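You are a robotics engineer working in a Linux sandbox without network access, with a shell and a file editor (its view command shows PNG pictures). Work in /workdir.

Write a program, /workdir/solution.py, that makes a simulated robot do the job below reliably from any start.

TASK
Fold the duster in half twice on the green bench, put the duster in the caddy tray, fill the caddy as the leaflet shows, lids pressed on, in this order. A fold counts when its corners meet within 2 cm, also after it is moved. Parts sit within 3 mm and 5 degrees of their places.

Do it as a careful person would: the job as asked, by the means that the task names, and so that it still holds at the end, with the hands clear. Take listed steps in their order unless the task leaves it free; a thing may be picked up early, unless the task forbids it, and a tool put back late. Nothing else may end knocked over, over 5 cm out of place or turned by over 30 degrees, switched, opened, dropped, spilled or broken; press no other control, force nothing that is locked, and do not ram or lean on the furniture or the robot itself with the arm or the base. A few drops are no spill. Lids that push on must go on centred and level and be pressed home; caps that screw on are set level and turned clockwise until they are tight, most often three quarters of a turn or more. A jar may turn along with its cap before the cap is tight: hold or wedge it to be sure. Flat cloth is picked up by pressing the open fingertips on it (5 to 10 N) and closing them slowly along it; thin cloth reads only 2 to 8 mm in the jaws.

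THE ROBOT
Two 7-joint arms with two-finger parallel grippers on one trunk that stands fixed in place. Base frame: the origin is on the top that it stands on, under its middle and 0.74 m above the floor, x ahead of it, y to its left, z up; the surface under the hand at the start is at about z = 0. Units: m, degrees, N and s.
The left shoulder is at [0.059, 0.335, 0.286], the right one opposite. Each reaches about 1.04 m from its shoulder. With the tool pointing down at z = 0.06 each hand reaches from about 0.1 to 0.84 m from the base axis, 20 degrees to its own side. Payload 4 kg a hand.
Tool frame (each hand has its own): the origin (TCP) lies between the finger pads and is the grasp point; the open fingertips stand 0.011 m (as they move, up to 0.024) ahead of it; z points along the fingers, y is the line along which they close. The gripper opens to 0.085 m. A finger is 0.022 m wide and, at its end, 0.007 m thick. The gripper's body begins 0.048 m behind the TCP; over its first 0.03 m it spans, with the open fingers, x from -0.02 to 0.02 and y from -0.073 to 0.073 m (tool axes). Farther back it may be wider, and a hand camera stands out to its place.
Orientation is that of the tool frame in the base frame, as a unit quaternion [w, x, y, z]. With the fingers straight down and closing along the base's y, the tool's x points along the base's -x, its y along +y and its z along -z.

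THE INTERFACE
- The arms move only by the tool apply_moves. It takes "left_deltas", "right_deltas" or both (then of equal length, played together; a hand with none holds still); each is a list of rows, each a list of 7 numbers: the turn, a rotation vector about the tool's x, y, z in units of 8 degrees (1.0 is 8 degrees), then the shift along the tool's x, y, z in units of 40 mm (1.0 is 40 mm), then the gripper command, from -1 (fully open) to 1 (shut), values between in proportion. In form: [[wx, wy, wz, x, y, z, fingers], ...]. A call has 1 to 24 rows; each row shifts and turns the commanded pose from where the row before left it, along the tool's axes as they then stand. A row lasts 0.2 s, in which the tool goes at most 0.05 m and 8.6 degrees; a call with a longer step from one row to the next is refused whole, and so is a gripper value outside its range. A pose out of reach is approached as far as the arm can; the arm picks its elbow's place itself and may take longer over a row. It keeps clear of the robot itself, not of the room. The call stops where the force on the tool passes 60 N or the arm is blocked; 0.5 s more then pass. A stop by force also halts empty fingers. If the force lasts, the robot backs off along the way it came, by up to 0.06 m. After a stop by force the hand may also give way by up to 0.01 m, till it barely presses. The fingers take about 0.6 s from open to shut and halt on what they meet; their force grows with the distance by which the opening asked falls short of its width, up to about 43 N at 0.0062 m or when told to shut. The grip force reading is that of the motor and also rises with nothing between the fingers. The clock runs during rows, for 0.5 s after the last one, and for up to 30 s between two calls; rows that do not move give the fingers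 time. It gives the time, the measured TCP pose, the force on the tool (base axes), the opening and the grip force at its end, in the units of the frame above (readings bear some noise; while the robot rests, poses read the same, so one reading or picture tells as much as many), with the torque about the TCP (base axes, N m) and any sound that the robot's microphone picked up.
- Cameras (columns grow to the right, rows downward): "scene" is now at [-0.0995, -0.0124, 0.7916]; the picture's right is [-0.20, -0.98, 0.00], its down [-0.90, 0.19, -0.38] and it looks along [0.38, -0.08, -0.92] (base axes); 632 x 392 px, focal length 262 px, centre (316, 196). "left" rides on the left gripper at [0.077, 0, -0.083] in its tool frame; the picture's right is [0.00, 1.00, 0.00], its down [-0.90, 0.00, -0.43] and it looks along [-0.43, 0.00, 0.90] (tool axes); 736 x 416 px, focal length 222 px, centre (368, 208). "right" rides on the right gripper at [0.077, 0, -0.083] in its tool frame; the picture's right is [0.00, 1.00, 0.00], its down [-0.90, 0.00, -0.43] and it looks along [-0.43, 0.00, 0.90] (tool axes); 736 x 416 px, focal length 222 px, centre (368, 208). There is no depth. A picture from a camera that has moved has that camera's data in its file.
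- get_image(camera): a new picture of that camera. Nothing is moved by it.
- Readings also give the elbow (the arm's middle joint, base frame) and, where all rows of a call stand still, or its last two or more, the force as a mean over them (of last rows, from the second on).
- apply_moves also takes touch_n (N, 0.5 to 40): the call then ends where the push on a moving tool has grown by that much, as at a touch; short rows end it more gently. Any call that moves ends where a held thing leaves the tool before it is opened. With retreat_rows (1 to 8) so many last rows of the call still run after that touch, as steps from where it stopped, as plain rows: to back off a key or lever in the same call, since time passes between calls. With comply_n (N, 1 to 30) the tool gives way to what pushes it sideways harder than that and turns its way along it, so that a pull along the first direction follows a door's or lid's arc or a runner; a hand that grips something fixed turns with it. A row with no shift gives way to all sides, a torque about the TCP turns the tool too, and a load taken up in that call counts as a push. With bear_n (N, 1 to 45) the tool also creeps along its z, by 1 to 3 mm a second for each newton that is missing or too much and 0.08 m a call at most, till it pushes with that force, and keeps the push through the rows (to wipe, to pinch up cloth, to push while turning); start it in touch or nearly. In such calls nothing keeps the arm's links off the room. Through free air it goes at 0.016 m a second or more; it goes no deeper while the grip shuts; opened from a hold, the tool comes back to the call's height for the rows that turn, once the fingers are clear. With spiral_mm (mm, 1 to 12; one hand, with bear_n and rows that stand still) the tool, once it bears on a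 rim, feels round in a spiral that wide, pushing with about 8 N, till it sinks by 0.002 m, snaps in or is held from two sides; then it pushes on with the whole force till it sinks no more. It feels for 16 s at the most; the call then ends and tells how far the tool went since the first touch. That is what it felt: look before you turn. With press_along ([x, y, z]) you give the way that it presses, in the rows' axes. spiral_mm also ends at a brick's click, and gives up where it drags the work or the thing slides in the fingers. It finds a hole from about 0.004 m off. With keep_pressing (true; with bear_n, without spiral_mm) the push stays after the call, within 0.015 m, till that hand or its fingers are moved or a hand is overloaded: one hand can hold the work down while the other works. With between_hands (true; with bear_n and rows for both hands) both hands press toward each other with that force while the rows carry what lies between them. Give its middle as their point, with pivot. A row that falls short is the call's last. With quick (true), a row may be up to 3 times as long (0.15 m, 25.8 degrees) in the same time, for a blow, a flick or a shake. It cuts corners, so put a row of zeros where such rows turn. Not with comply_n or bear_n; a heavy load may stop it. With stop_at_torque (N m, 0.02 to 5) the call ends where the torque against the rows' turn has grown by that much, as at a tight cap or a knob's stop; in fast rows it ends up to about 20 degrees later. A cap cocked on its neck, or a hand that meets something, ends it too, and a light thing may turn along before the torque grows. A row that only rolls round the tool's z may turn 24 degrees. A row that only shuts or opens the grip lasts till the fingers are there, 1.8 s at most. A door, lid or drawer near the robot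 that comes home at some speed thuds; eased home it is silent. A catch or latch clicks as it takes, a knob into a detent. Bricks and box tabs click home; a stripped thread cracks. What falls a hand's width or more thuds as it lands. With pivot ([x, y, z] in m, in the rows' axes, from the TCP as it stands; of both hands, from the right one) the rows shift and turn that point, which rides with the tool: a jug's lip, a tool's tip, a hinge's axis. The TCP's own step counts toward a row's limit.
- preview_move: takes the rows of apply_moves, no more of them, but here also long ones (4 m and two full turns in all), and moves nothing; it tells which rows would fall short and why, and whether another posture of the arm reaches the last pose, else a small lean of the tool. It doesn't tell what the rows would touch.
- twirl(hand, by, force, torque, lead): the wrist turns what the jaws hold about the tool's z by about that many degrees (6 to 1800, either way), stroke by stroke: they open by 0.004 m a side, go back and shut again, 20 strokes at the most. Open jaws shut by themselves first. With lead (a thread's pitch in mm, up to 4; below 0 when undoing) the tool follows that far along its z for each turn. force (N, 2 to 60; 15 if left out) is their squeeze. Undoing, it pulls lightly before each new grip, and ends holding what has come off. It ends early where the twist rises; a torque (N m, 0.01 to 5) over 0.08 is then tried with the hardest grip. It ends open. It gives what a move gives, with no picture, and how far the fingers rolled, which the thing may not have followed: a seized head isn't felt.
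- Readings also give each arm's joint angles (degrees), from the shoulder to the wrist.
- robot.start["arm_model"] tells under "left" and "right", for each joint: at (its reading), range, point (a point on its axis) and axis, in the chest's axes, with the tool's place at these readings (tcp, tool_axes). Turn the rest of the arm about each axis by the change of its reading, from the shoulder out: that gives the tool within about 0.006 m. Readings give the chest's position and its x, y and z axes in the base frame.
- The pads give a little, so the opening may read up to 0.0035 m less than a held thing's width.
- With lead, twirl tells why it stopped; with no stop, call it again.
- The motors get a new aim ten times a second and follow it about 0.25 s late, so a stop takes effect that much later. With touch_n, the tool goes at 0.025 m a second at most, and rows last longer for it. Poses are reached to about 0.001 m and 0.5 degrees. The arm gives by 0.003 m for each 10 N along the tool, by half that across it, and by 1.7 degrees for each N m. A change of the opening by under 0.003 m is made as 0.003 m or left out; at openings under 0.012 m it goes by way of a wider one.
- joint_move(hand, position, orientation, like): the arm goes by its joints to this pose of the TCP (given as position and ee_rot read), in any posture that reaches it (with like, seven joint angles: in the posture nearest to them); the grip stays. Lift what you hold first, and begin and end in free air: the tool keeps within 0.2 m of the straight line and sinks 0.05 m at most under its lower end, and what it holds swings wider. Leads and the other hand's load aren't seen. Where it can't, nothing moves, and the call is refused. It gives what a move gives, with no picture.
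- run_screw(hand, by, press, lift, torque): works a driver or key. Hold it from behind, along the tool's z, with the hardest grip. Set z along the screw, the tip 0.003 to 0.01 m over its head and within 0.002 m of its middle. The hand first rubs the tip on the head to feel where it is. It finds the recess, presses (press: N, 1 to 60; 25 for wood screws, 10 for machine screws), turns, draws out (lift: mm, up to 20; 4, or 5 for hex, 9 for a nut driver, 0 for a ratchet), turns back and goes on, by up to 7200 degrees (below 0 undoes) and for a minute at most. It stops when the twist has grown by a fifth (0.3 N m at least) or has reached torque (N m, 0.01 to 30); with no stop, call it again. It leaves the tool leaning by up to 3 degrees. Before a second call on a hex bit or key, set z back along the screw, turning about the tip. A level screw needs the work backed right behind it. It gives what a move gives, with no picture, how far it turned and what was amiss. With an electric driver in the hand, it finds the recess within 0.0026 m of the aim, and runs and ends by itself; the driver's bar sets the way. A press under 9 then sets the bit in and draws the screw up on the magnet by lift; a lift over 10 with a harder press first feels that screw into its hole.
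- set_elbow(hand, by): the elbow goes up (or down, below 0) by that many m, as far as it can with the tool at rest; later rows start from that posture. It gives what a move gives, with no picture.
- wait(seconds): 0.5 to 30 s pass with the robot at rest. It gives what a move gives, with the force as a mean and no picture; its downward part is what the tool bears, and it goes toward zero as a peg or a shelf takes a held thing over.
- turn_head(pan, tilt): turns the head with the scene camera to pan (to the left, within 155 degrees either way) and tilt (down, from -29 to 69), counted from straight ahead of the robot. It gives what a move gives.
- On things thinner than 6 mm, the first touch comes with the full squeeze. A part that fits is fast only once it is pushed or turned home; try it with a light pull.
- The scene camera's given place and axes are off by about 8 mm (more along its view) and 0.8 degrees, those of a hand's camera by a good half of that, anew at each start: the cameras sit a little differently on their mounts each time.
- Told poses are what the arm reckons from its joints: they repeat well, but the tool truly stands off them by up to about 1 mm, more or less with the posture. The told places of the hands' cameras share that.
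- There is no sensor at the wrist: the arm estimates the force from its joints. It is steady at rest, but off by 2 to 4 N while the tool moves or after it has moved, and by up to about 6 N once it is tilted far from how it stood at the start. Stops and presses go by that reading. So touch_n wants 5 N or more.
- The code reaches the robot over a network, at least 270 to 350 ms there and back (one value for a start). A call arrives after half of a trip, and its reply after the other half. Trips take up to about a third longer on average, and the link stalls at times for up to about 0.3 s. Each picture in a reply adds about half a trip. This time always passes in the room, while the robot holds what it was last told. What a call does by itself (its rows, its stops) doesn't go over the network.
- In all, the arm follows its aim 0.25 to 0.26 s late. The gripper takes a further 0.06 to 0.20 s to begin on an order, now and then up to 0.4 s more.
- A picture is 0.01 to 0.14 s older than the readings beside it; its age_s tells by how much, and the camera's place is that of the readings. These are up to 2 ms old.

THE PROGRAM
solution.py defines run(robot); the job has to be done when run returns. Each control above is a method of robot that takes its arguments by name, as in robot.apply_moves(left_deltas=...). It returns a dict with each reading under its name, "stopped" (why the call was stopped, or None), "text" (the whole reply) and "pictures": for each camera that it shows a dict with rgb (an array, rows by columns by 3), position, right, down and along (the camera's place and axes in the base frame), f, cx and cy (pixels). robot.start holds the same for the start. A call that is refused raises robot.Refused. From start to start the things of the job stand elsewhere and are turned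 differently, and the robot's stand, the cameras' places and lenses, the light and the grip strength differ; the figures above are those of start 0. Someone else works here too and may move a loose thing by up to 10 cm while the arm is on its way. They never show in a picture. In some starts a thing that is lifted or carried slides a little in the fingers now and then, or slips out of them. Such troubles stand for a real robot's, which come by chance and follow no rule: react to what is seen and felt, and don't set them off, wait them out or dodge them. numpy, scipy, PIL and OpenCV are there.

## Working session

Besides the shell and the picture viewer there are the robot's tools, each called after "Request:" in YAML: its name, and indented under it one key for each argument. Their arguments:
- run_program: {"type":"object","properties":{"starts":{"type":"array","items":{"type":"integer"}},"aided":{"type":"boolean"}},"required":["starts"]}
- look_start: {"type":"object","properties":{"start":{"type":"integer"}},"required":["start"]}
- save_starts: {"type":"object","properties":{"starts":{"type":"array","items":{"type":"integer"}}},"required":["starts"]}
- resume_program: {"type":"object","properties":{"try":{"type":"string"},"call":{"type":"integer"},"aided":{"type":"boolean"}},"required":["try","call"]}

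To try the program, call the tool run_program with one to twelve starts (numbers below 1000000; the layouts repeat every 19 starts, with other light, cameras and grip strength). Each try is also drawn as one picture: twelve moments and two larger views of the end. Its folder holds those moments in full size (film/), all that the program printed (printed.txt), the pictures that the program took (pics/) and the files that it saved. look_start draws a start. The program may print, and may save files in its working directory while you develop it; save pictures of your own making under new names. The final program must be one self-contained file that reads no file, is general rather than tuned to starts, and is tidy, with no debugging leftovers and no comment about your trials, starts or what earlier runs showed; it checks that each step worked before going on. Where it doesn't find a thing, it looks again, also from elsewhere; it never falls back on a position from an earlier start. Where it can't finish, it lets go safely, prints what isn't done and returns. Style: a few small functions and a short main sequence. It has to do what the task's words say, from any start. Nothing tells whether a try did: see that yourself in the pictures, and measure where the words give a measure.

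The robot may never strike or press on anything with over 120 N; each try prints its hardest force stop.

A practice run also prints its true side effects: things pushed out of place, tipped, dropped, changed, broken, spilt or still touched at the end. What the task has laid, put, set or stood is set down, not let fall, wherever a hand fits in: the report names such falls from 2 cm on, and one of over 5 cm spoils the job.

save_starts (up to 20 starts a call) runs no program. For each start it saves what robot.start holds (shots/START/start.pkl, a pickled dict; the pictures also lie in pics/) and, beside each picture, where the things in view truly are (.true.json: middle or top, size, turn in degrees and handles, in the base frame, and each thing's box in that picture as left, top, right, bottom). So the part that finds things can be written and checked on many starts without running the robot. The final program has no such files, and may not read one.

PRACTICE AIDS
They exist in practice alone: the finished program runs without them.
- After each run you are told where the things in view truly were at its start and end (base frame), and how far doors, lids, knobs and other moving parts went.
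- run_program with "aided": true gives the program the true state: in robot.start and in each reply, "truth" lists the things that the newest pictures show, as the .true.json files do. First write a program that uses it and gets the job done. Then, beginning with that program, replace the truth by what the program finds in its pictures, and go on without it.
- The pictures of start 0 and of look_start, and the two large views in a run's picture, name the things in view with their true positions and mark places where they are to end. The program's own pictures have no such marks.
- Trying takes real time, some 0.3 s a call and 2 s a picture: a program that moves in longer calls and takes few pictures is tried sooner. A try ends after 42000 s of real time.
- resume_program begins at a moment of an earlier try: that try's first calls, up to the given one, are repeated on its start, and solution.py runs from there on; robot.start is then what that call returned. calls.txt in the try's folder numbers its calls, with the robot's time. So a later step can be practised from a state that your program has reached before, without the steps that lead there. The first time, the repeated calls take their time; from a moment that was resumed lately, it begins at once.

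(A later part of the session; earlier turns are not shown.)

```bash
cd /workdir && ls src dev && cat dev/build.sh && wc -l src/*.py && cat src/85_cloth.py
```

```text
dev:
base0.py
build.sh
cloth_notes.py
crops.py
devlib.py
ed.py
exp1.py
exp10.py
exp11.py
exp2.py
exp3.py
exp4.py
exp5.py
exp6.py
exp7.py
exp8.py
exp9.py
exp_base.py
g.py
kin0.py
lg.sh
m.py
mont.py
off.py
old_85_flip.py
rec.py
t_any.py
t_cal.py
t_close.py
t_col.py
t_dry.py
t_exp10.py
t_exp2.py
t_exp3.py
t_exp5.py
t_layout.py
t_parts.py
t_plan.py
t_rims.py
t_shape.py
t_top.py
t_track.py
t_views.py
truth_tab.py
why.py

src:
10_geom.py
20_arm.py
30_rig.py
40_see.py
45_shape.py
50_caddy.py
55_parts.py
60_plan.py
70_fill.py
80_cloth_see.py
85_cloth.py
#!/bin/bash
cd /workdir; cat $(ls src/*.py | grep -v 99_) dev/devlib.py "$@" > solution.py; python3 -m py_compile solution.py
  111 src/10_geom.py
  117 src/20_arm.py
  247 src/30_rig.py
  122 src/40_see.py
  141 src/45_shape.py
   82 src/50_caddy.py
  156 src/55_parts.py
  134 src/60_plan.py
  152 src/70_fill.py
  115 src/80_cloth_see.py
  255 src/85_cloth.py
 1632 total


# ---------------------------------------------------------------- handling the duster

P = dict(pull=0.65, near=0.315, stow='ridge', stow_inset=0.035, stow_open=0.045, drag=0.06, bias=0.0, side=0.016)


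def beside(rig, x, y):
    """A place on the bench: x ahead of the robot, y to the left of the caddy's middle."""
    return np.array([x, rig.room.board[1, 3] + y, 0])


def stand_back(rig, y=0.05):
    rig.travel("right", pose(apply(rig.room.board, (-0.04, y, 0.2)), downward(-120)))


def overview(rig, middle):
    """Look at the whole duster from two places above it."""
    stand_back(rig, min(0.05, middle[1] - rig.room.board[1, 3] - 0.33))
    rig.jaws({"left": FULL_OPEN})
    for _ in range(3):
        spots = [level(middle, 0.25) + (-0.025, y, 0) for y in (-0.06, 0.06)]
        pictures = []
        for spot in sorted(spots, key=lambda spot: norm(spot - rig.tool("left")[:3, 3])):
            rig.travel("left", pose(np.maximum(spot, (0.3, -1, 0)), downward(200, -15)))
            pictures.append(look(rig, "left"))
        view = TopView(pictures, middle)
        if view.whole:
            return view
        middle = view.middle
    raise Trouble("the duster is partly hidden")


def holding(rig, tips, yaws, leans=(0, 0), square=False):
    """Poses that put the shut fingertips of the left hand, or of both, on these points."""
    poses, shortfall = rig.stance(*(dict(zip(HANDS, column)) for column in (tips, yaws, leans)), square)
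    if shortfall > 0.015:
        raise Trouble("the hands have no room there")
    return poses


def abreast(rig, middle, height, line, square=False):
    """Poses for both hands at the ends of a line from the right one to the left one. Close together, both cameras stand outside."""
    tips = level(middle, height) + np.outer([0.5, -0.5], line)
    twist, leans = ((0, (6, 6)) if norm(line) < 0.125 else (180, (3, -3)))
    return holding(rig, tips, bearing(line) + np.array([180, twist]), leans, square)


def tips_of(rig, hands=HANDS):
    return np.array([apply(rig.tool(h), Z * fingertip(0)) for h in hands])


def carry(rig, stances, speed=0.1):
    """Move through these poses, and make sure that the cloth is still held."""
    rig.glide({h: [s[h] for s in stances] for h in stances[0]}, speed)
    if min(rig.width(h) for h in stances[0]) < 0.0008:
        raise Trouble("the duster is not in the fingers")


def come_down(rig, view, grips, onward, opening):
    """Bring the fingertips down on the cloth, unless it has moved since it was seen."""
    low = {h: shifted(f, Z * (0.004 + 0.011 * abs(f[2, 0]))) for h, f in grips.items()}
    rig.jaws(dict.fromkeys(grips, opening))
    rig.line_up({h: [shifted(low[h], 0.05 * Z), low[h], *(s[h] for s in onward)] for h in grips})
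    close = TopView([look(rig, "left")], apply(grips["left"], Z * fingertip(0)), 0.04)
    log('  agree', round(np.mean((view.at(view.mask, close.points(np.argwhere(close.seen))) > 0.5) == close.mask[close.seen]), 2))
    if np.mean((view.at(view.mask, close.points(np.argwhere(close.seen))) > 0.5) == close.mask[close.seen]) < 0.75:
        raise Trouble("the duster has moved")
    rig.glide({h: [low[h]] for h in grips}, 0.08)


def pinch(rig, view, grips, onward, opening):
    """Press the open fingertips on the cloth and close them slowly along it."""
    come_down(rig, view, grips, onward, opening)
    start = rig.command("left")
    fingers = np.r_[np.full(3, start), np.linspace(start, 1, round(opening / 0.0045)), 1]
    rig.opening.update(dict.fromkeys(grips, 0))
    rig.play(dict.fromkeys(grips, np.c_[np.zeros((len(fingers), 6)), fingers]), bear_n=8)
    log('  pinched', rig.robot.n, [(rig.width(h), round(angle_between(rig.tool(h)[:3, 2], -Z))) for h in grips])
    cnote(rig, 'pinched', grips)
    if min(rig.width(h) for h in grips) < 0.0008:
        raise Trouble("the fingers closed on nothing")


def release(rig, hands, sweep=0 * X):
    """Open the fingers, stroke the pinched edge out flat, and lift them off."""
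    rig.jaws(dict.fromkeys(hands, 0.025), 4)
    rig.glide({h: [shifted(rig.tool(h), by) for by in (sweep, 1.2 * sweep + 0.02 * Z, 0.07 * Z)] for h in hands}, 0.06)


def slide(rig, view, spot, goal):
    """Press the shut fingertips on the cloth and draw it along the bench."""
    yaw = (bearing(spot - view.middle) - 35) % 180 + 125
    start, end = (holding(rig, [level(p, 0.001)], [yaw]) for p in (spot, goal))
    come_down(rig, view, start, [end], 0)
    rig.play({"left": [[0] * 6 + [1]] * 6}, bear_n=8)
    rig.glide({"left": [end["left"]]}, 0.09, bear_n=8)
    cnote(rig, 'slid', ['left'])
    rig.glide({"left": [shifted(rig.tool("left"), 0.07 * Z)]}, 0.08)
    return level(goal) + 0.13 * unit(level(view.middle - goal))


def draw_out(rig, view):
    """Draw the heap out by the corner that has the longest way to go."""
    goals = [beside(rig, x, y) for x in (0.28, P['pull']) for y in (0.35, 0.56)]
    corners = view.corners or [view.corner_towards(unit(level(goal - view.middle))) for goal in goals]
    corner, goal = max(itertools.product(corners, goals), key=lambda pair: 0.15 * pair[0].hemmed + 0.1 * (pair[1] is goals[2])
                       + (pair[1] - pair[0].point) @ unit(pair[0].point - view.middle))
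    return slide(rig, view, corner.point + 0.014 * unit(corner.sides.sum(axis=0)), goal)


def untuck(rig, view):
    """Draw the open duster away from its bluntest corner, which rolls that out."""
    lead = np.roll(view.quad, 2, axis=0)[view.blunt.argmax()]
    away = unit(lead - level(view.middle))
    spot = lead - 0.1 * away
    slide(rig, view, spot, spot + 0.07 * away)
    return view.middle + 0.07 * away


def neighbours(corners):
    """Pairs of corners, for the left and the right hand, that seem to end one edge; the handiest first."""
    pairs = []
    for left, right in itertools.permutations(corners, 2):
        line = left.point - right.point
        (a, a_in), (b, b_in) = left.sides_by(-line), right.sides_by(line)
        if (0.1 < norm(line) < 0.31 and -30 < bearing(line) < 150 and max(angle_between([a, -b], -line)) < 36 and a_in @ b_in > 0
                and (left.hemmed or right.hemmed)):
            pairs.append((abs(bearing(line) - 90) / 100 - a_in[0] - 2 * (left.hemmed and right.hemmed), left, right))
    return [pair[1:] for pair in sorted(pairs, key=lambda pair: pair[0])]


def spread(rig, view, left, right):
    """Hang the duster up by two corners and lay it out flat."""
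    line = left.point - right.point
    sides = np.array([left.sides_by(-line), right.sides_by(line)])
    tips = np.array([level(left.point), level(right.point)]) + P['side'] * sides[:, 0] + 0.012 * sides[:, 1]
    yaws = [bearing(line) + (bearing(side) - bearing(line) + 90) % 180 + 90 for side in sides[:, 0]]
    taut = (SIDE - 2 * P['side'] - 0.006) * heading(95)

    def held(x, z, span=taut):
        return abreast(rig, beside(rig, x, 0.455 + 0.087 * (x - 0.45)), z, span)

    up = [holding(rig, tips + 0.04 * Z, yaws), held(0.47, 0.17, (taut + tips[0] - tips[1]) / 2), held(0.57, 0.33), held(0.645, 0.31)]
    down = [held(x, z) for x, z in ((0.64, 0.28), (0.605, 0.262), (0.565, 0.235), (0.455, 0.125), (P['near'] + 0.04, 0.03), (P['near'], 0.008))]
    pinch(rig, view, holding(rig, tips, yaws, square=True), up + down, 0.042)
    carry(rig, up, 0.12)
    carry(rig, down)
    release(rig, HANDS, 0.035 * heading(185))
    return beside(rig, P['near'] + 0.13, 0.455)


def trail(rig, end, way, line, length, drag, floor=0.0):
    """Poses that lay hanging cloth down by its upper edge, dragging it so that all its layers stay taut."""
    path = ((0, length + 0.02), (0.01, length), (0.04, length - 0.015), (0.07, length - 0.04), (length + drag - 0.04, 0.03), (length + drag, 0.007))
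    return [abreast(rig, end + (gone - length - drag) * way, floor + height, line) for gone, height in path]


def halve(rig, view, layers):
    """Fold the duster in half: pick it up by both ends of its middle line, and lay it down on its side."""
    quad = np.roll(view.quad, 1 if layers == 2 and view.size[0] > view.size[1] else 0, axis=0)
    left, right = (quad[1] + quad[2]) / 2, (quad[0] + quad[3]) / 2
    middle, line = (left + right) / 2 + P['bias'] * X * (layers - 1), left - right - 0.04 * unit(left - right)
    end, way = (beside(rig, 0.47, 0.32), -Y) if layers == 1 else (beside(rig, 0.36, 0.37), -X)
    down = trail(rig, end, way, norm(line) * (X if layers == 1 else Y), 0.128, P['drag'])
    start = end - 0.19 * way
    up = [abreast(rig, middle, 0.03, line), abreast(rig, (middle + start) / 2, 0.15, line),
          abreast(rig, start, 0.16, norm(line) * unit(unit(line) + (X if layers == 1 else Y))), down[0]]
    pinch(rig, view, abreast(rig, middle, 0, line, square=True), up + down, 0.045)
    look(rig, 'right')
    carry(rig, up)
    cnote(rig, 'hung', HANDS)
    carry(rig, down[1:], 0.08)
    if layers == 2 and P['stow'] == 'keep':
        cnote(rig, 'kept', HANDS)
        rig.jaws(dict.fromkeys(HANDS, 0.014), 3)
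        rig.robot.wait(seconds=1)
        rig.jaws(dict.fromkeys(HANDS, 0), 3)
        log('  regrip', [rig.width(h) for h in HANDS])
        down = trail(rig, apply(rig.room.caddy, (-0.062, 0.079, 0)), -X, norm(line) * Y, 0.128, 0.035, 0.02)
        carry(rig, [abreast(rig, end + x * X, z, norm(line) * Y) for x, z in ((0, 0.03), (0.04, 0.2))] + [abreast(rig, apply(rig.room.caddy, (0.07, 0.079, 0)), 0.2, norm(line) * Y), down[0]])
        cnote(rig, 'hung', HANDS)
        carry(rig, down[1:], 0.08)
        end = apply(rig.room.caddy, (-0.06, 0.079, 0))
    release(rig, HANDS)
    return end - 0.06 * way


def stow(rig, view):
    """Carry the folded duster by one edge and lay it in the tray."""
    quad, ridge = view.quad, P['stow'] == 'ridge'
    left, right = quad[[1, 0]] if ridge else quad[[2, 3]]
    inward = unit(level(view.middle) - (left + right) / 2)
    middle, line = (left + right) / 2 + P['stow_inset'] * inward, left - right - 0.038 * unit(left - right)
    length, way = 0.128 - P['stow_inset'], -X if ridge else X
    end = apply(rig.room.caddy, (0, 0.079, 0)) + (0.075 - P['stow_inset']) * way
    down = trail(rig, level(end), way, norm(line) * Y, length, 0.04 if ridge else 0.02, 0.021)
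    up = [abreast(rig, middle, 0.03, line), abreast(rig, middle + 0.04 * inward, 0.17, line),
          abreast(rig, end - 0.1 * way, 0.18, norm(line) * Y), down[0]]
    pinch(rig, view, abreast(rig, middle, 0, line, square=True), up + down, P['stow_open'])
    look(rig, 'right')
    carry(rig, up)
    cnote(rig, 'hung', HANDS)
    carry(rig, down[1:], 0.08)
    cnote(rig, 'laid', HANDS)
    release(rig, HANDS, P.get('sweep', 0) * way)
    return apply(rig.room.caddy, (0, 0.079, 0))


def put_down(rig):
    """Lower whatever the fingers still hold, and let go of it."""
    hands = [h for h in HANDS if rig.opening[h] == 0]
    with suppress(Trouble):
        if hands and tips_of(rig, hands)[:, 2].min() > 0.02:
            rig.glide({h: [shifted(rig.tool(h), (0.02 - tips_of(rig, [h])[0, 2]) * Z)] for h in hands}, 0.06)
    for hand in HANDS:
        let_go(rig, hand)


def layers_of(view):
    """1, 2 or 4 if the duster lies flat, folded once or folded twice; else None."""
    if view.waviness < 0.012 and view.hem_depth() < 0.025:
        for layers, sizes in ((1, (2, 2, 2, 2)), (2, (1, 1, 2, 2)), (4, (1, 1, 1, 1))):
            if np.abs(np.sort(view.size) - np.multiply(sizes, SIDE / 2)).max() < 0.02:
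                return layers
    return None


def do_duster(rig, middle):
    """Spread the duster, fold it twice and put it in the tray, each time going by how it is seen to lie."""
    untucked = 0
    for _ in range(9):
        try:
            view = overview(rig, middle)
            middle, layers = view.middle, layers_of(view)
            vnote(rig, view, layers)
            if middle[1] < rig.room.board[1, 3] + 0.18:
                return
            elif layers == 4:
                middle = stow(rig, view)
            elif layers == 1 and view.blunt.max() > 0.009 and untucked < 2:
                middle, untucked = untuck(rig, view), untucked + 1
            elif layers:
                middle = halve(rig, view, layers)
            elif rig.folded:
                return
            elif pairs := neighbours(view.corners):
                middle = spread(rig, view, *pairs[0])
            else:
                middle = draw_out(rig, view)
            rig.folded = layers in (2, 4)
        except Trouble as trouble:
            log('TROUBLE', trouble)
            put_down(rig)
    raise Trouble("the duster is not folded and in the tray")
```

```bash
cd /workdir && cat dev/cloth_notes.py dev/exp11.py dev/devlib.py dev/lg.sh
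```

```text
STARTS={0: [0.4246, 0.1769, 0.2967], 1: [0.4418, 0.1262, 0.2593], 2: [0.4563, 0.056, 0.2677], 3: [0.4394, 0.1358, 0.2863], 4: [0.4511, 0.089, 0.2742], 5: [0.4522, 0.0832, 0.3067], 6: [0.3758, 0.0249, 0.2672], 7: [0.4154, 0.1979, 0.2984], 8: [0.3738, 0.0318, 0.3255], 9: [0.4453, 0.1134, 0.2506], 10: [0.5443, 0.2646, 0.2614], 11: [0.4461, 0.1124, 0.2299], 12: [0.5435, 0.009, 0.3041], 13: [0.4335, 0.1531, 0.2801], 14: [0.5361, 0.0898, 0.2304], 15: [0.3685, 0.0771, 0.3325], 16: [0.4225, 0.181, 0.3017], 17: [0.4461, 0.1124, 0.2301], 18: [0.5351, 0.0937, 0.2929]}
def which(rig): return min(STARTS,key=lambda s:norm(np.subtract(STARTS[s],rig.robot.start['left_position'])))
def mm(a): return str(np.round(np.array(a)*1000).astype(int).tolist()).replace(', ',',')
def tc(rig):
    t=true_things(rig,'duster') if rig.robot.truth else None
    return (np.array(t[0]['own_corners']),t[0]) if t else (None,None)
def cnote(rig,tag,hands,cam='left'):
    if not rig.robot.truth: return
    rig.robot.get_image(camera=cam); C,t=tc(rig)
    if C is None: return
    log('   ',tag,rig.robot.n,mm(C-tips_of(rig,list(hands))[0]*[1,1,0]))
def vnote(rig,view,layers):
    C,t=tc(rig); s=''
    if C is not None:
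        D=norm(C[:,None]-C); s=f"open {t['lies_open']} "
        if layers==2: s+='GAP '+mm([np.sort(D[i])[1] for i in (1,3)])+' z'+mm(C[:,2])
        elif layers==4 or D.max()<.08: s+='GAP '+mm(D.max())+' '+mm(C-C[2]*[1,1,0])
        elif t['lies_open']>.8: s+='off '+mm([norm((C-q)[:,:2]).min() for q in view.quad])+' z'+mm(C[:,2])
        else: s+=' '.join(f"{np.argmin(norm(C-c.point))}{'h' if c.hemmed else '-'}{norm(C-c.point).min()*1000:.0f}" for c in view.corners)
    log('VIEW',rig.robot.n,'t',round(rig.robot.t),'L',layers,mm(view.middle[:2]-[0,rig.room.board[1,3]]),*([mm(view.size),'bl',mm(view.blunt),'w',mm(view.waviness),'hem',mm(view.hem_depth())] if view.waviness<.03 else []),s)
def truth_of(rig,part,m):
    T=rig.robot.truth or []; T=T['things'] if isinstance(T,dict) else T
    T=[t for t in T if t['name'].split()[-1]==part.name.split()[-1] and t['name'].split()[0] in('small','polish','shine') and ('bottle' not in part.name or part.name in t['name'])]
    return min(T,key=lambda t:norm(m-t['centre'])) if T else None
def note(rig,tag,part,frame,q,ref):
    m=part.middle(frame); T=truth_of(rig,part,m)
    log(' ',tag,rig.robot.n,'q',round(q,2),'d',((m-part.middle(ref))*1000).round(1),'ang',round(angle_between(frame[:3,2],ref[:3,2]),1),*(['true-est',((T['centre']-m)*1000).round(1),'tilt',T['tilt']] if T else []))
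def prepare(rig):
    rig.folded=False
    rig.room=Room(*[search_station([look(rig,'scene')],(.42,-.13,0),.25,.012)]*2)
    rig.glide({h:[pose(level(rig.tool(h)[:3,3],.24),downward())] for h in HANDS})
    rig.travel('left',pose(rig.room.board[:3,3]+[-.02,.5,.2],downward(0,-15)))
    Pi,T=zip(*[(view(rig,HAND,p),rig.tool(HAND)) for p in SURVEY[HAND]])
    rig.room.caddy=search_station(Pi,rig.room.caddy[:3,3],.04,.004)
    calibrate(rig,HAND,Pi,T,.02); find_leaflet(rig.room,Pi); log('caddy',rig.room.caddy[:3,3],bearing(rig.room.caddy[:3,0]),rig.room.leaflet)
    rig.parts=leaflet_parts(); survey(rig,rig.parts,Pi)
    stand_back(rig,-.3)
    Pi,T=zip(*[(view(rig,'left',p),rig.tool('left')) for p in SURVEY['left']])
    calibrate(rig,'left',Pi,T,.0005); log('caddy',rig.room.caddy[:3,3],bearing(rig.room.caddy[:3,0]))
    middle=np.array([.39,rig.room.board[1,3]+.5,0])
    rig.travel('left',pose(middle+[0,-.06,.25],downward(200,-15)))
    return middle
R1=dict(stow='ridge'); R2=dict(stow='ridge',stow_inset=.024,stow_open=.055); E1=dict(stow='edge',stow_inset=.02,stow_open=.05,sweep=.025); K=dict(stow='keep')
VAR={0:R1,1:E1,2:R2,3:E1,4:R1,5:K,6:E1,8:R2,9:R2,10:R1,11:E1,12:K,7:R2,13:E1,14:R1,15:R2,16:K,17:R1,18:E1}
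def run(robot):
    rig=Rig(Spy(robot)); P.update(VAR.get(which(rig),{})); log(which(rig),VAR.get(which(rig)))
    try: do_duster(rig,prepare(rig))
    except Trouble as e: log('END',e); print(e)
import pickle, time, sys
_T0=time.time()
_LOG=open('log.txt','w') if __name__!='__main__' else sys.stdout
def log(*a):
    print(f'[{time.time()-_T0:5.0f}]',*[np.round(x,4).tolist() if isinstance(x,(np.ndarray,np.floating,float)) else x for x in a],file=_LOG,flush=True)
class Spy:
    def __init__(s,robot):
        s._r=robot; s.start=robot.start; s.Refused=robot.Refused; s.n=0; s.truth=robot.start.get('truth'); s.f=open('calls.pkl','wb'); s.t=0
        pickle.dump(('start',{},{k:v for k,v in robot.start.items() if k!='pictures'}),s.f)
    def __getattr__(s,n):
        def f(**kw):
            s.n+=1
            r=getattr(s._r,n)(**kw)
            s.t=r.get('time_s',s.t)
            if 'truth' in r and r['pictures']: s.truth=r['truth']
            d={k:v for k,v in r.items() if k!='pictures'}; d['cams']={c:{k:v for k,v in p.items() if k!='rgb'} for c,p in r['pictures'].items()}
            pickle.dump((n,kw,d),s.f); s.f.flush()
            if r.get('stopped') and 'as much' not in r['stopped']: log('  call',s.n,r['stopped'])
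            for k,v in r.items():
                if 'sound' in k or 'heard' in k or 'out of reach' in k: log('  call',s.n,k,v)
            return r
        return f
def true_things(rig,name):
    T=rig.robot.truth; T=T['things'] if isinstance(T,dict) else T
    return [t for t in T if t['name']==name]
def true_duster(rig,cam='scene',tag=''):
    rig.robot.get_image(camera=cam); t=true_things(rig,'duster')
    if t:
        C=np.array(t[0]['own_corners']); log(tag,'call',rig.robot.n,'t',rig.robot.t,'duster',t[0]['own_corners'],t[0]['lies_open'],t[0]['top_z']); return C
def info(rig,h,tag=''):
    L=rig.state; log(tag,h,'call',rig.robot.n,'t',L['time_s'],'p',L[h+'_position'],'F',L[h+'_wrist_force'],'w',L[h+'_grip_width'],'g',L[h+'_gripper_force'],'J',L[h+'_joint angles'])
#!/bin/bash
# lg.sh run start : compact log
sed -E 's/^\[ *[0-9]+\] //; s/np.float64//g; s/; the commanded pose is now the measured one//; s/, /,/g' runs/$1_start$2/log.txt | cut -c1-${3:-120}
```

```bash
cd /workdir && sed -i 's/def slide(rig, view, spot, goal)/def drag_along(rig, view, spot, goal)/; s/return slide(rig, view/return drag_along(rig, view/; s/^    slide(rig, view/    drag_along(rig, view/' src/85_cloth.py && cat > dev/dups.py <<'E'
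import ast,collections
t=ast.parse(open('solution.py').read()); c=collections.Counter()
for n in t.body:
    if isinstance(n,(ast.FunctionDef,ast.ClassDef)): c[n.name]+=1
    elif isinstance(n,ast.Assign):
        for g in n.targets:
            for x in ast.walk(g):
                if isinstance(x,ast.Name): c[x.id]+=1
d=[k for k,v in c.items() if v>1]
if d: print('DUPLICATES',d)
E
echo 'python3 dev/dups.py; python3 -m pyflakes solution.py 2>/dev/null | grep -i undefined; true' >> dev/build.sh; dev/build.sh dev/cloth_notes.py dev/exp11.py; python3 -m pyflakes --version; cat src/10_geom.py src/20_arm.py src/30_rig.py
```

```text
import itertools
from contextlib import suppress
from dataclasses import dataclass, field, replace
from functools import cached_property

import cv2
import numpy as np
from numpy.linalg import inv
from scipy import ndimage, optimize
from scipy.spatial.transform import Rotation, Slerp

X, Y, Z = np.eye(3)
HANDS = ("left", "right")


class Trouble(Exception):
    """A step did not work out."""


# ---------------------------------------------------------------- geometry

def norm(v):
    return np.linalg.norm(v, axis=-1)


def unit(v):
    v = np.asarray(v, float)
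    return v / np.maximum(norm(v), 1e-12)[..., None]


def turn(axis, degrees):
    return Rotation.from_rotvec(unit(axis) * np.radians(degrees)).as_matrix()


def pose(position, rotation=np.eye(3)):
    frame = np.eye(4)
    frame[:3, :3], frame[:3, 3] = rotation, position
    return frame


def shifted(frame, by):
    moved = frame.copy()
    moved[..., :3, 3] += by
    return moved


def raised(frame, height):
    return shifted(frame, Z * max(height - frame[2, 3], 0))


def spun(degrees, axis=Z):
    return pose((0, 0, 0), turn(axis, degrees))


def about(point, motion):
    return pose(point) @ motion @ pose(-point)


def apply(frame, points):
    return np.asarray(points) @ np.swapaxes(frame[..., :3, :3], -1, -2) + (
        frame[..., None, :3, 3] if frame.ndim > 2 else frame[:3, 3])


def turned_by(frame):
    return np.degrees(np.arccos(np.clip((np.trace(frame[..., :3, :3], axis1=-2, axis2=-1) - 1) / 2, -1, 1)))


def angle_between(a, b):
    return np.degrees(np.arccos(np.clip(np.sum(unit(a) * unit(b), -1), -1, 1)))


def heading(degrees):
    return turn(Z, degrees) @ X


def bearing(v):
    return np.degrees(np.arctan2(v[1], v[0]))


def level(point, height=0.0):
    return np.array([point[0], point[1], height])


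def downward(yaw=0.0, lean=0.0, roll=0.0):
    """Tool axes with the fingers down. The camera looks towards `yaw`; `lean` tips the fingers that way too."""
    return Rotation.from_euler("ZXY", [yaw, roll, -lean], degrees=True).as_matrix() * [-1, 1, -1]


def spaced(frames, speed, spin, ease=True):
    """Cut a path of poses per hand into rows of 0.2 s that all hands play together."""
    legs = [np.maximum(norm(np.diff(f[:, :3, 3], axis=0)) / speed, np.degrees(Rotation.from_matrix(
        np.swapaxes(f[:-1, :3, :3], 1, 2) @ f[1:, :3, :3]).magnitude()) / spin) for f in frames]
    times = np.r_[0, np.cumsum(np.max(legs, axis=0) + 1e-5)]
    count = int(np.ceil(times[-1] / 0.2 * (4 / 3 if ease else 1)))
    middle = np.arange(count) + 0.5
    pace = np.minimum(1, np.minimum(middle, count - middle) * 4 / count) if ease else np.ones(count)
    when = np.minimum(np.r_[0, np.cumsum(pace)] / pace.sum() * times[-1], times[-1])
    paths = []
    for f in frames:
        path = np.tile(np.eye(4), (count + 1, 1, 1))
        path[:, :3, :3] = Slerp(times, Rotation.from_matrix(f[:, :3, :3]))(when).as_matrix()
        path[:, :3, 3] = np.transpose([np.interp(when, times, f[:, k, 3]) for k in range(3)])
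        paths.append(path)
    return paths


def rough_rows(*paths):
    """Paths cut finely enough to plan with."""
    return spaced([np.array([p[0], *p]) for p in paths], 0.15, 50, ease=False)


# ---------------------------------------------------------------- the arms and the room

FULL_OPEN = 0.085


def fingertip(opening):
    """How far the fingertips stand ahead of the TCP."""
    return float(np.interp(opening, [0, 0.02, 0.04, 0.06, 0.075, 0.085], [0.0245, 0.0242, 0.0227, 0.0195, 0.0153, 0.011]))


def hand_balls(opening):
    """The gripper and its camera as balls (x, y, z, radius) in the tool frame."""
    half, tip = opening / 2, fingertip(opening)
    finger = [(x, half + 0.004 + 0.12 * back, tip - 0.004 - back, 0.004 + 0.12 * back)
              for back in (0, 0.008, 0.017, 0.027) for x in (-0.007 + 0.12 * back, 0.007 - 0.12 * back)]
    finger += [(0, half + 0.014, tip - 0.045, 0.015), (0, 0.034 + half / 2, tip - 0.07, 0.017),
               (0, 0.05, -0.078, 0.02), (0.05, 0.028, -0.16, 0.032), (0.085, 0.01, -0.09, 0.027)]
    finger = np.array(finger)
    return np.vstack([finger, finger * [1, -1, 1, 1], [(0, 0, -0.085, 0.039), (0, 0, -0.125, 0.042)]])


class Arm:
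    """Kinematics of one arm; every method takes whole batches of joint angles."""

    def __init__(self, model, chest):
        self.zero = np.radians(model["at"])
        self.low, self.high = np.radians(model["range"]).T
        self.points, self.axes = np.add(model["point"], chest), unit(model["axis"])
        self.tool = pose(np.add(model["tcp"], chest), Rotation.from_matrix(np.transpose(model["tool_axes"])).as_matrix())
        self.twists = np.zeros((7, 4, 4))
        self.twists[:, :3, :3] = np.cross(np.eye(3), self.axes[:, None])
        self.twists[:, :3, 3] = np.cross(self.points, self.axes)

    def forward(self, q):
        angle = (q - self.zero)[..., None, None]
        links = np.eye(4) + np.sin(angle) * self.twists + (1 - np.cos(angle)) * (self.twists @ self.twists)
        for i in range(1, 7):
            links[:, i] = links[:, i - 1] @ links[:, i]
        points = (links[..., :3, :3] @ self.points[..., None])[..., 0] + links[..., :3, 3]
        return links[:, 6] @ self.tool, points, (links[..., :3, :3] @ self.axes[..., None])[..., 0]

    def solve(self, goal, q, rounds):
        """Move the joints as little as possible towards the goal, as the arm itself does."""
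        for _ in range(rounds):
            tool, points, axes = self.forward(q)
            twist = Rotation.from_matrix(goal[:3, :3] @ np.swapaxes(tool[:, :3, :3], 1, 2)).as_rotvec()
            error = np.c_[goal[:3, 3] - tool[:, :3, 3], 0.3 * twist]
            if norm(error).max() < 3e-4:
                break
            effect = np.concatenate([np.cross(axes, tool[:, None, :3, 3] - points), 0.3 * axes], axis=2)
            step = (effect @ np.linalg.solve(np.swapaxes(effect, 1, 2) @ effect + 1e-4 * np.eye(6), error[..., None]))[..., 0]
            q = np.clip(q + step / np.maximum(1, np.abs(step).max(1, keepdims=True) / 0.4), self.low, self.high)
        return q, norm(error) < 1e-3

    def postures(self, goal):
        """A spread of elbow-up postures that reach the goal."""
        seeds = np.random.default_rng(0).uniform([-90, 10, -60, 60, -120, -20, -170], [90, 60, 60, 120, 120, 90, 170], (60, 7))
        q, reached = self.solve(goal, np.radians(seeds), 30)
        return q[reached & (self.forward(q)[1][:, 3, 2] > 0.33)]

    def slack(self, q):
        """Degrees left to the nearest joint stop or to the stretched elbow."""
        left = np.degrees(np.minimum(q - self.low, self.high - q))
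        return (left - [8, 5, 8, 3, 8, 5, 8]).min(axis=-1).clip(max=np.degrees(q[..., 3]) - 18)

    def elbow_up(self, tools):
        """Shoulder, elbow and wrist for tool poses, with the elbow as high as it goes."""
        shoulder, wrist = self.points[1], apply(tools, [(0, 0, -0.31)])[:, 0]
        upper, fore = norm(self.points[[3, 5]] - self.points[[1, 3]])
        span, along = norm(wrist - shoulder)[:, None], unit(wrist - shoulder)
        ahead = (upper ** 2 - fore ** 2 + span ** 2) / (2 * span)
        aside = unit(Z - along[:, 2:] * along) * np.sqrt(np.maximum(upper ** 2 - ahead ** 2, 0))
        return np.stack([shoulder + 0 * wrist, shoulder + ahead * along + aside, wrist], axis=1)


def arm_balls(joints, tool, hand):
    """The links from shoulder over elbow to wrist, and the hand, as balls: centres per posture, and radii."""
    ends = np.concatenate([joints, apply(tool, [(0, 0, -0.142)])], axis=1)
    share = np.linspace(0, 1, 7)[:, None]
    links = [ends[:, k, None] * (1 - share) + ends[:, k + 1, None] * share for k in range(3)]
    radii = np.r_[np.linspace(0.06, 0.072, 7), np.linspace(0.06, 0.046, 7), np.linspace(0.05, 0.045, 7), hand[:, 3]]
    return np.concatenate(links + [apply(tool, hand[:, :3])], axis=1), radii


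def box_distance(points, low, high):
    outside = np.maximum(np.subtract(low, points), points - np.asarray(high))
    return norm(np.maximum(outside, 0)) + np.minimum(outside.max(axis=-1), 0)


@dataclass
class Room:
    """The furniture, which stands in a fixed way round the board, and the caddy on that board."""
    board: np.ndarray
    caddy: np.ndarray
    leaflet: tuple = (-0.33, 0.28)    # from where to where along the bench the leaflet may stand

    def distance(self, points):
        p, c = points - self.board[:3, 3], (points - self.caddy[:3, 3]) @ self.caddy[:3, :3]
        boxes = [(p, (0.028, -0.6, 0.66), (0.4, 0.49, 2)),                                                       # wall shelves
                 (p, (0.12, 0.42, 0.60), (0.4, 0.47, 2)), (p, (0.12, -0.44, 0.60), (0.4, -0.39, 2)),             # their brackets
                 (p, (0.14, 0.77, -1), (0.4, 1.3, 0.27)), (p, (-0.2, 0.66, -1), (0.07, 0.75, 0.02)),             # the next table's things
                 (p, (-0.21, -0.283, -1), (0.11, 0.187, 0.012)), (c, (-0.098, -0.18, -1), (0.098, 0.0, 0.028)),  # board, deck
                 (c, (-0.098, -0.022, -1), (0.098, -0.016, 0.04)), (c, (-0.098, 0.174, -1), (0.098, 0.18, 0.04)),    # tray walls
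                 (c, (-0.098, -0.022, -1), (-0.092, 0.18, 0.04)), (c, (0.092, -0.022, -1), (0.098, 0.18, 0.04)),
                 (p, (-1, -1, 0.3), (0.4, -0.56, 2)),                                                            # room for the elbow
                 (points, (-0.2, -0.045, -1), (0.05, 0.045, 1))]                                                 # the head's post
        leaflet = np.maximum(box_distance(p, (0.127, self.leaflet[0], -1), (0.4, self.leaflet[1], 0.27)),
                             (p - [0.127, 0, 0]) @ unit([-0.265, 0, 0.145]))
        return np.min([box_distance(*box) for box in boxes] + [leaflet, 0.37 - p[..., 0], p[..., 1] + 0.578, p[..., 2]], axis=0)


def ball_gap(centres, radii, others, other_radii):
    """Smallest gap between two sets of balls, per posture."""
    square = (centres ** 2).sum(-1)[..., None] + (others ** 2).sum(-1)[..., None, :] - 2 * centres @ np.swapaxes(others, -1, -2)
    return (np.sqrt(np.maximum(square, 0)) - radii[:, None] - other_radii).min(axis=(-1, -2))


class Rig:
    """The robot with what it knows of its surroundings: it plans, moves and looks."""

    def __init__(self, robot):
        self.robot, self.state = robot, robot.start
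        self.arms = {h: Arm(robot.start["arm_model"][h], robot.start["chest position"]) for h in HANDS}
        self.opening = dict.fromkeys(HANDS, FULL_OPEN)      # the opening last asked for
        self.mount = {}                                     # corrections before and after a camera's told place
        self.white = {}                                     # each camera's white balance
        self.room, self.parts, self.heard = None, [], []

    def tool(self, hand):
        w, x, y, z = self.state[hand + "_ee_rot"]
        return pose(self.state[hand + "_position"], Rotation.from_quat([x, y, z, w]).as_matrix())

    def joints(self, hand):
        return np.radians(self.state[hand + "_joint angles"])

    def width(self, hand):
        return self.state[hand + "_grip_width"]

    def force(self, hand):
        return np.array(self.state[hand + "_wrist_force"])

    # planning

    def body(self, hand, q):
        tool, points, _ = self.arms[hand].forward(q)
        return arm_balls(points[:, [1, 3, 5]], tool, hand_balls(self.opening[hand]))

    def gaps(self, centres, radii, ignore=()):
        """Smallest gap from sets of balls to the room and the loose things."""
        distances = [self.room.distance(centres)]
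        for part in self.parts:
            if part.frame is not None and part not in ignore:
                distances.append(part.shape.solids[0].distance(apply(inv(part.frame), centres)))
        return (np.min(distances, axis=0) - radii).min(axis=-1)

    def own_gaps(self, centres, radii):
        """Smallest gap from an arm to both shoulder columns and to itself."""
        columns = np.array([self.arms[h].points[1] - Z * z for h in HANDS for z in np.arange(0, 0.29, 0.04)])
        return np.minimum(ball_gap(centres[:, 11:], radii[11:], columns, np.full(len(columns), 0.056)),
                          ball_gap(centres[:, 21:], radii[21:], centres[:, :7], np.full(7, 0.055)))

    def clearance(self, hand, q, ignore=()):
        """Smallest gap to the room, the loose things and the robot itself, per posture. Parts or hands may be ignored."""
        centres, radii = self.body(hand, q)
        gaps, other = [self.gaps(centres, radii, ignore), self.own_gaps(centres, radii)], HANDS[hand == "left"]
        if other not in ignore:
            gaps.append(ball_gap(centres, radii + 0.01, *self.body(other, self.joints(other)[None])))
        return np.min(gaps, axis=0)

    def stance(self, tips, yaws, leans, square=False):
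        """Poses that put shut fingertips on given points, leaning as little off the wish as reach and room allow.

        Square hands keep both fingertips level. Also gives the worst shortfall, in metres."""
        hands, shut = list(tips), hand_balls(0.02)[hand_balls(0.02)[:, 2] < -0.015]
        wish = np.array([(leans[h], 0.0) for h in hands])

        def poses(tilts):
            axes = [downward(yaws[h], *tilt) for h, tilt in zip(hands, tilts.reshape(-1, 2) * [1, not square])]
            return [pose(tips[h] - r[:, 2] * fingertip(0), r) for h, r in zip(hands, axes)]

        def shortfalls(tilts):
            bodies, short = [], []
            for hand, tool in zip(hands, poses(tilts)):
                joints = self.arms[hand].elbow_up(tool[None])
                centres, radii = arm_balls(joints, tool[None], shut)
                span = norm(joints[0, 2] - joints[0, 0])
                room = (self.room.distance(centres[0]) - radii).min()
                short += [span - 0.68, 0.31 - span, 0.012 - room]
                bodies += [centres, radii]
            return np.maximum(short + ([0.03 - ball_gap(*bodies)[0]] if len(hands) > 1 else []), 0)

        tilts = optimize.least_squares(lambda t: np.r_[t - wish.ravel(), 5000 * shortfalls(t)], wish.ravel(), max_nfev=40).x
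        return dict(zip(hands, poses(tilts))), shortfalls(tilts).max()

    def follow(self, hand, q, rows, gap, ignore=()):
        """Trace rows from each posture; gives the postures on the way and the joint slack (below 0: no good)."""
        arm, trace, fine = self.arms[hand], [q], np.ones(len(q), bool)
        for frame in rows[1:]:
            q = q.copy()
            if fine.any():
                q[fine], fine[fine] = arm.solve(frame, q[fine], 6)
            fine &= np.abs(q - trace[-1]).max(axis=1) < 0.45
            trace.append(q)
        trace, ramp = np.stack(trace, axis=1), 0.003 * (np.arange(len(rows)) - 2)
        slack = np.where(fine, arm.slack(trace[:, 1:]).min(axis=1), -1)
        for i in np.flatnonzero(slack > 0):
            gaps = self.clearance(hand, trace[i], ignore)
            if (gaps < np.minimum(gap, np.minimum(gaps[0] + ramp, max(gaps[-1], 0.007) + ramp[::-1]))).any():
                slack[i] = -1
        return trace, slack

    def traces(self, hand, rows, ignore=()):
        """The ways in which the arm can play these rows, best first, and their merits."""
        arm, q = self.arms[hand], self.arms[hand].postures(rows[0])
        q = q[(arm.slack(q) > 0) & (self.clearance(hand, q, ignore) > 0.002)] if len(q) else q
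        if len(q) == 0:
            return q[:, None], []
        trace, slack = self.follow(hand, q, rows, -0.002, ignore)
        elbows = arm.forward(trace.reshape(-1, 7))[1][:, 3].reshape(len(q), -1, 3)
        merit = (np.minimum(slack, 20) + 40 * elbows[:, 0, 2] + 400 * self.room.distance(elbows).min(axis=1).clip(max=0.125)
                 - 3 * np.abs(q - self.joints(hand)).max(axis=1))
        order = [i for i in np.argsort(-merit) if slack[i] > 0]
        return trace[order], merit[order]

    def way(self, hand, frames, ignore=()):
        """A clear way to the first pose, in a posture from which straight moves lead through the others, or None.

        It has three parts: straight legs, postures to swing through, and straight legs again."""
        here, q, work = self.tool(hand), self.joints(hand)[None], rough_rows(frames)[0]
        for top in (0, 0.1, 0.135, 0.17, 0.22):
            legs = [raised(here, top), raised(frames[0], top), frames[0]]
            trace, slack = self.follow(hand, q, rough_rows([here, *legs])[0], 0.012)
            if slack[0] > 0 and self.follow(hand, trace[:, -1], work, -0.002, ignore)[1][0] > 2:
                return legs, [], []
        for start, end in ((0.15, 0.15), (0.15, 0), (0, 0.15), (0.25, 0.15)):
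            trace, slack = self.follow(hand, q, rough_rows([here, raised(here, start)])[0], 0.012)
            goals = self.traces(hand, rough_rows([raised(frames[0], end), *frames])[0], ignore)[0][:, 0]
            if slack[0] > 0 and (swings := self.swing_route(hand, trace[0, -1], goals)):
                return [raised(here, start)], swings, [raised(frames[0], end), frames[0]]
        return None

    def paired_postures(self, paths):
        """Postures from which both arms can play their paths together without meeting."""
        options = [self.traces(h, rows, ignore=HANDS) for h, rows in zip(HANDS, rough_rows(*(paths[h] for h in HANDS)))]
        bodies = [[self.body(h, trace[::2]) for trace in traces[:20]] for h, (traces, _) in zip(HANDS, options)]
        best, chosen = -np.inf, None
        for (i, left), (j, right) in itertools.product(*map(enumerate, bodies)):
            merit = options[0][1][i] + options[1][1][j]
            if merit + 30 > best and (gap := ball_gap(*left, *right).min()) > 0.012 and merit + min(500 * gap, 30) > best:
                best, chosen = merit + min(500 * gap, 30), {"left": options[0][0][i, 0], "right": options[1][0][j, 0]}
        return chosen

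    def swing_route(self, hand, q, goals):
        """Postures, joined by clear joint moves, that lead from one to any of the goal postures."""
        if len(goals) == 0:
            return None
        arm, rng = self.arms[hand], np.random.default_rng(1)
        gaps = [self.clearance(hand, p[None])[0] for p in (q, goals[0])]

        def clear(a, b, margin):
            path = np.linspace(a, b, 3 + int(np.abs(b - a).max() / 0.06))
            away = np.minimum(np.abs(path - q).max(axis=1), np.abs(path[:, None] - np.array(goals)).max(axis=2).min(axis=1))
            return (self.clearance(hand, path) > np.minimum(margin, min(gaps) - 0.004 + 0.1 * away)).all()

        for goal in goals[:8]:
            if clear(q, goal, 0.025):
                return [goal]
        for margin, attempt in itertools.product((0.025, 0.008), range(0, 400, 2)):
            goal = goals[attempt // 2 % min(4, len(goals))]
            middle = (q + goal) / 2 + np.radians([0, -15, 0, -10, 0, 0, 0])
            vias = [np.clip(middle + side * (goal - q) + rng.normal(0, 0.15 + attempt / 500, 7), arm.low + 0.2, arm.high - 0.2)
                    for side in ([0] if attempt < 100 else [-0.4, 0.4])]
            if all(clear(a, b, margin) for a, b in zip([q, *vias], [*vias, goal])):
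                return [*vias, goal]
        return None

    # moving

    def command(self, hand):
        return 1 - 2 * self.opening[hand] / FULL_OPEN

    def play(self, rows, **options):
        """Run rows, and make sure that nothing cut them short but a touch or a seat that they felt for."""
        for first in range(0, len(next(iter(rows.values()))), 24):
            self.state = self.robot.apply_moves(
                **{h + "_deltas": np.asarray(r, float)[first:first + 24].tolist() for h, r in rows.items()}, **options)
            self.heard.append(str(self.state.get("heard")))
            stop = self.state["stopped"] or next((f"{k}: {v}" for k, v in self.state.items() if "out of reach" in k), None)
            if stop and ("as much as was asked" in stop or "it sank" in stop):
                return True
            if stop:
                raise Trouble(stop)
        return False

    def glide(self, paths, speed=0.15, spin=30, **options):
        """Move hands together along straight legs, starting and ending gently. Tells whether a touch ended it."""
        frames = spaced([np.array([self.tool(h), *p]) for h, p in paths.items()], speed, spin, ease="touch_n" not in options)
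        rows = {}
        for hand, path in zip(paths, frames):
            steps = inv(path[:-1]) @ path[1:]
            rows[hand] = np.c_[Rotation.from_matrix(steps[:, :3, :3]).as_rotvec(degrees=True) / 8, steps[:, :3, 3] / 0.04,
                               np.full(len(steps), self.command(hand))]
        return self.play(rows, **options)

    def jaws(self, openings, rows=1, **options):
        """Bring the fingers to these openings, spread over so many rows."""
        moves = {}
        for hand, opening in openings.items():
            before = 1 - 2 * min(self.width(hand), FULL_OPEN) / FULL_OPEN
            self.opening[hand] = opening
            moves[hand] = np.c_[np.zeros((rows, 6)), np.linspace(before, self.command(hand), rows + 1)[1:].clip(-1, 1)]
        self.play(moves, **options)

    def swing(self, hand, goal):
        """Go to a posture by the joints, in pieces short enough to stay near the straight line."""
        q = self.joints(hand)
        tools = self.arms[hand].forward(np.linspace(q, goal, 15))[0]
        line = np.linspace(tools[0, :3, 3], tools[-1, :3, 3], 15)
        if norm(tools[:, :3, 3] - line).max() > 0.14 or tools[:, 2, 3].min() < line[:, 2].min() - 0.035:
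            self.swing(hand, (q + goal) / 2)
            return self.swing(hand, goal)
        x, y, z, w = Rotation.from_matrix(tools[-1, :3, :3]).as_quat().tolist()
        try:
            self.state = self.robot.joint_move(hand=hand, position=tools[-1, :3, 3].tolist(), orientation=[w, x, y, z],
                                               like=np.degrees(goal).tolist())
        except self.robot.Refused as refusal:
            raise Trouble(f"joint move refused: {refusal}") from None
        if self.state["stopped"]:
            raise Trouble(self.state["stopped"])

    def go(self, hand, way):
        before, swings, after = way
        if len(before) and np.abs(np.array(before) - self.tool(hand)).max() > 0.002:
            self.glide({hand: before}, 0.2, 40)
        for q in swings:
            self.swing(hand, q)
        if len(after):
            self.glide({hand: after}, 0.2, 40)

    def travel(self, hand, *frames, ignore=()):
        """Go through free air to the first pose, ready to go on through the others."""
        if not (way := self.way(hand, frames, ignore)):
            raise Trouble(f"the {hand} arm has no clear way to {frames[0][:3, 3].round(2)}")
        self.go(hand, way)

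    def line_up(self, paths):
        """Bring one hand or both to the start of their paths."""
        if len(paths) == 1:
            return self.travel(*paths, *next(iter(paths.values())))
        goals = self.paired_postures(paths)
        for hand in HANDS:
            if not goals or not (swings := self.swing_route(hand, self.joints(hand), [goals[hand]])):
                raise Trouble("the arms cannot work together there")
            self.go(hand, ([], swings, paths[hand][:1]))

    def settle(self, hand, frame, within=0.0005):
        """Take out what is left of the error after a move."""
        for _ in range(3):
            error = inv(self.tool(hand)) @ frame
            if norm(error[:3, 3]) < within and Rotation.from_matrix(error[:3, :3]).magnitude() < 12 * within:
                return
            self.glide({hand: [frame]}, 0.05, 15)
python3.13: No module named pyflakes
```

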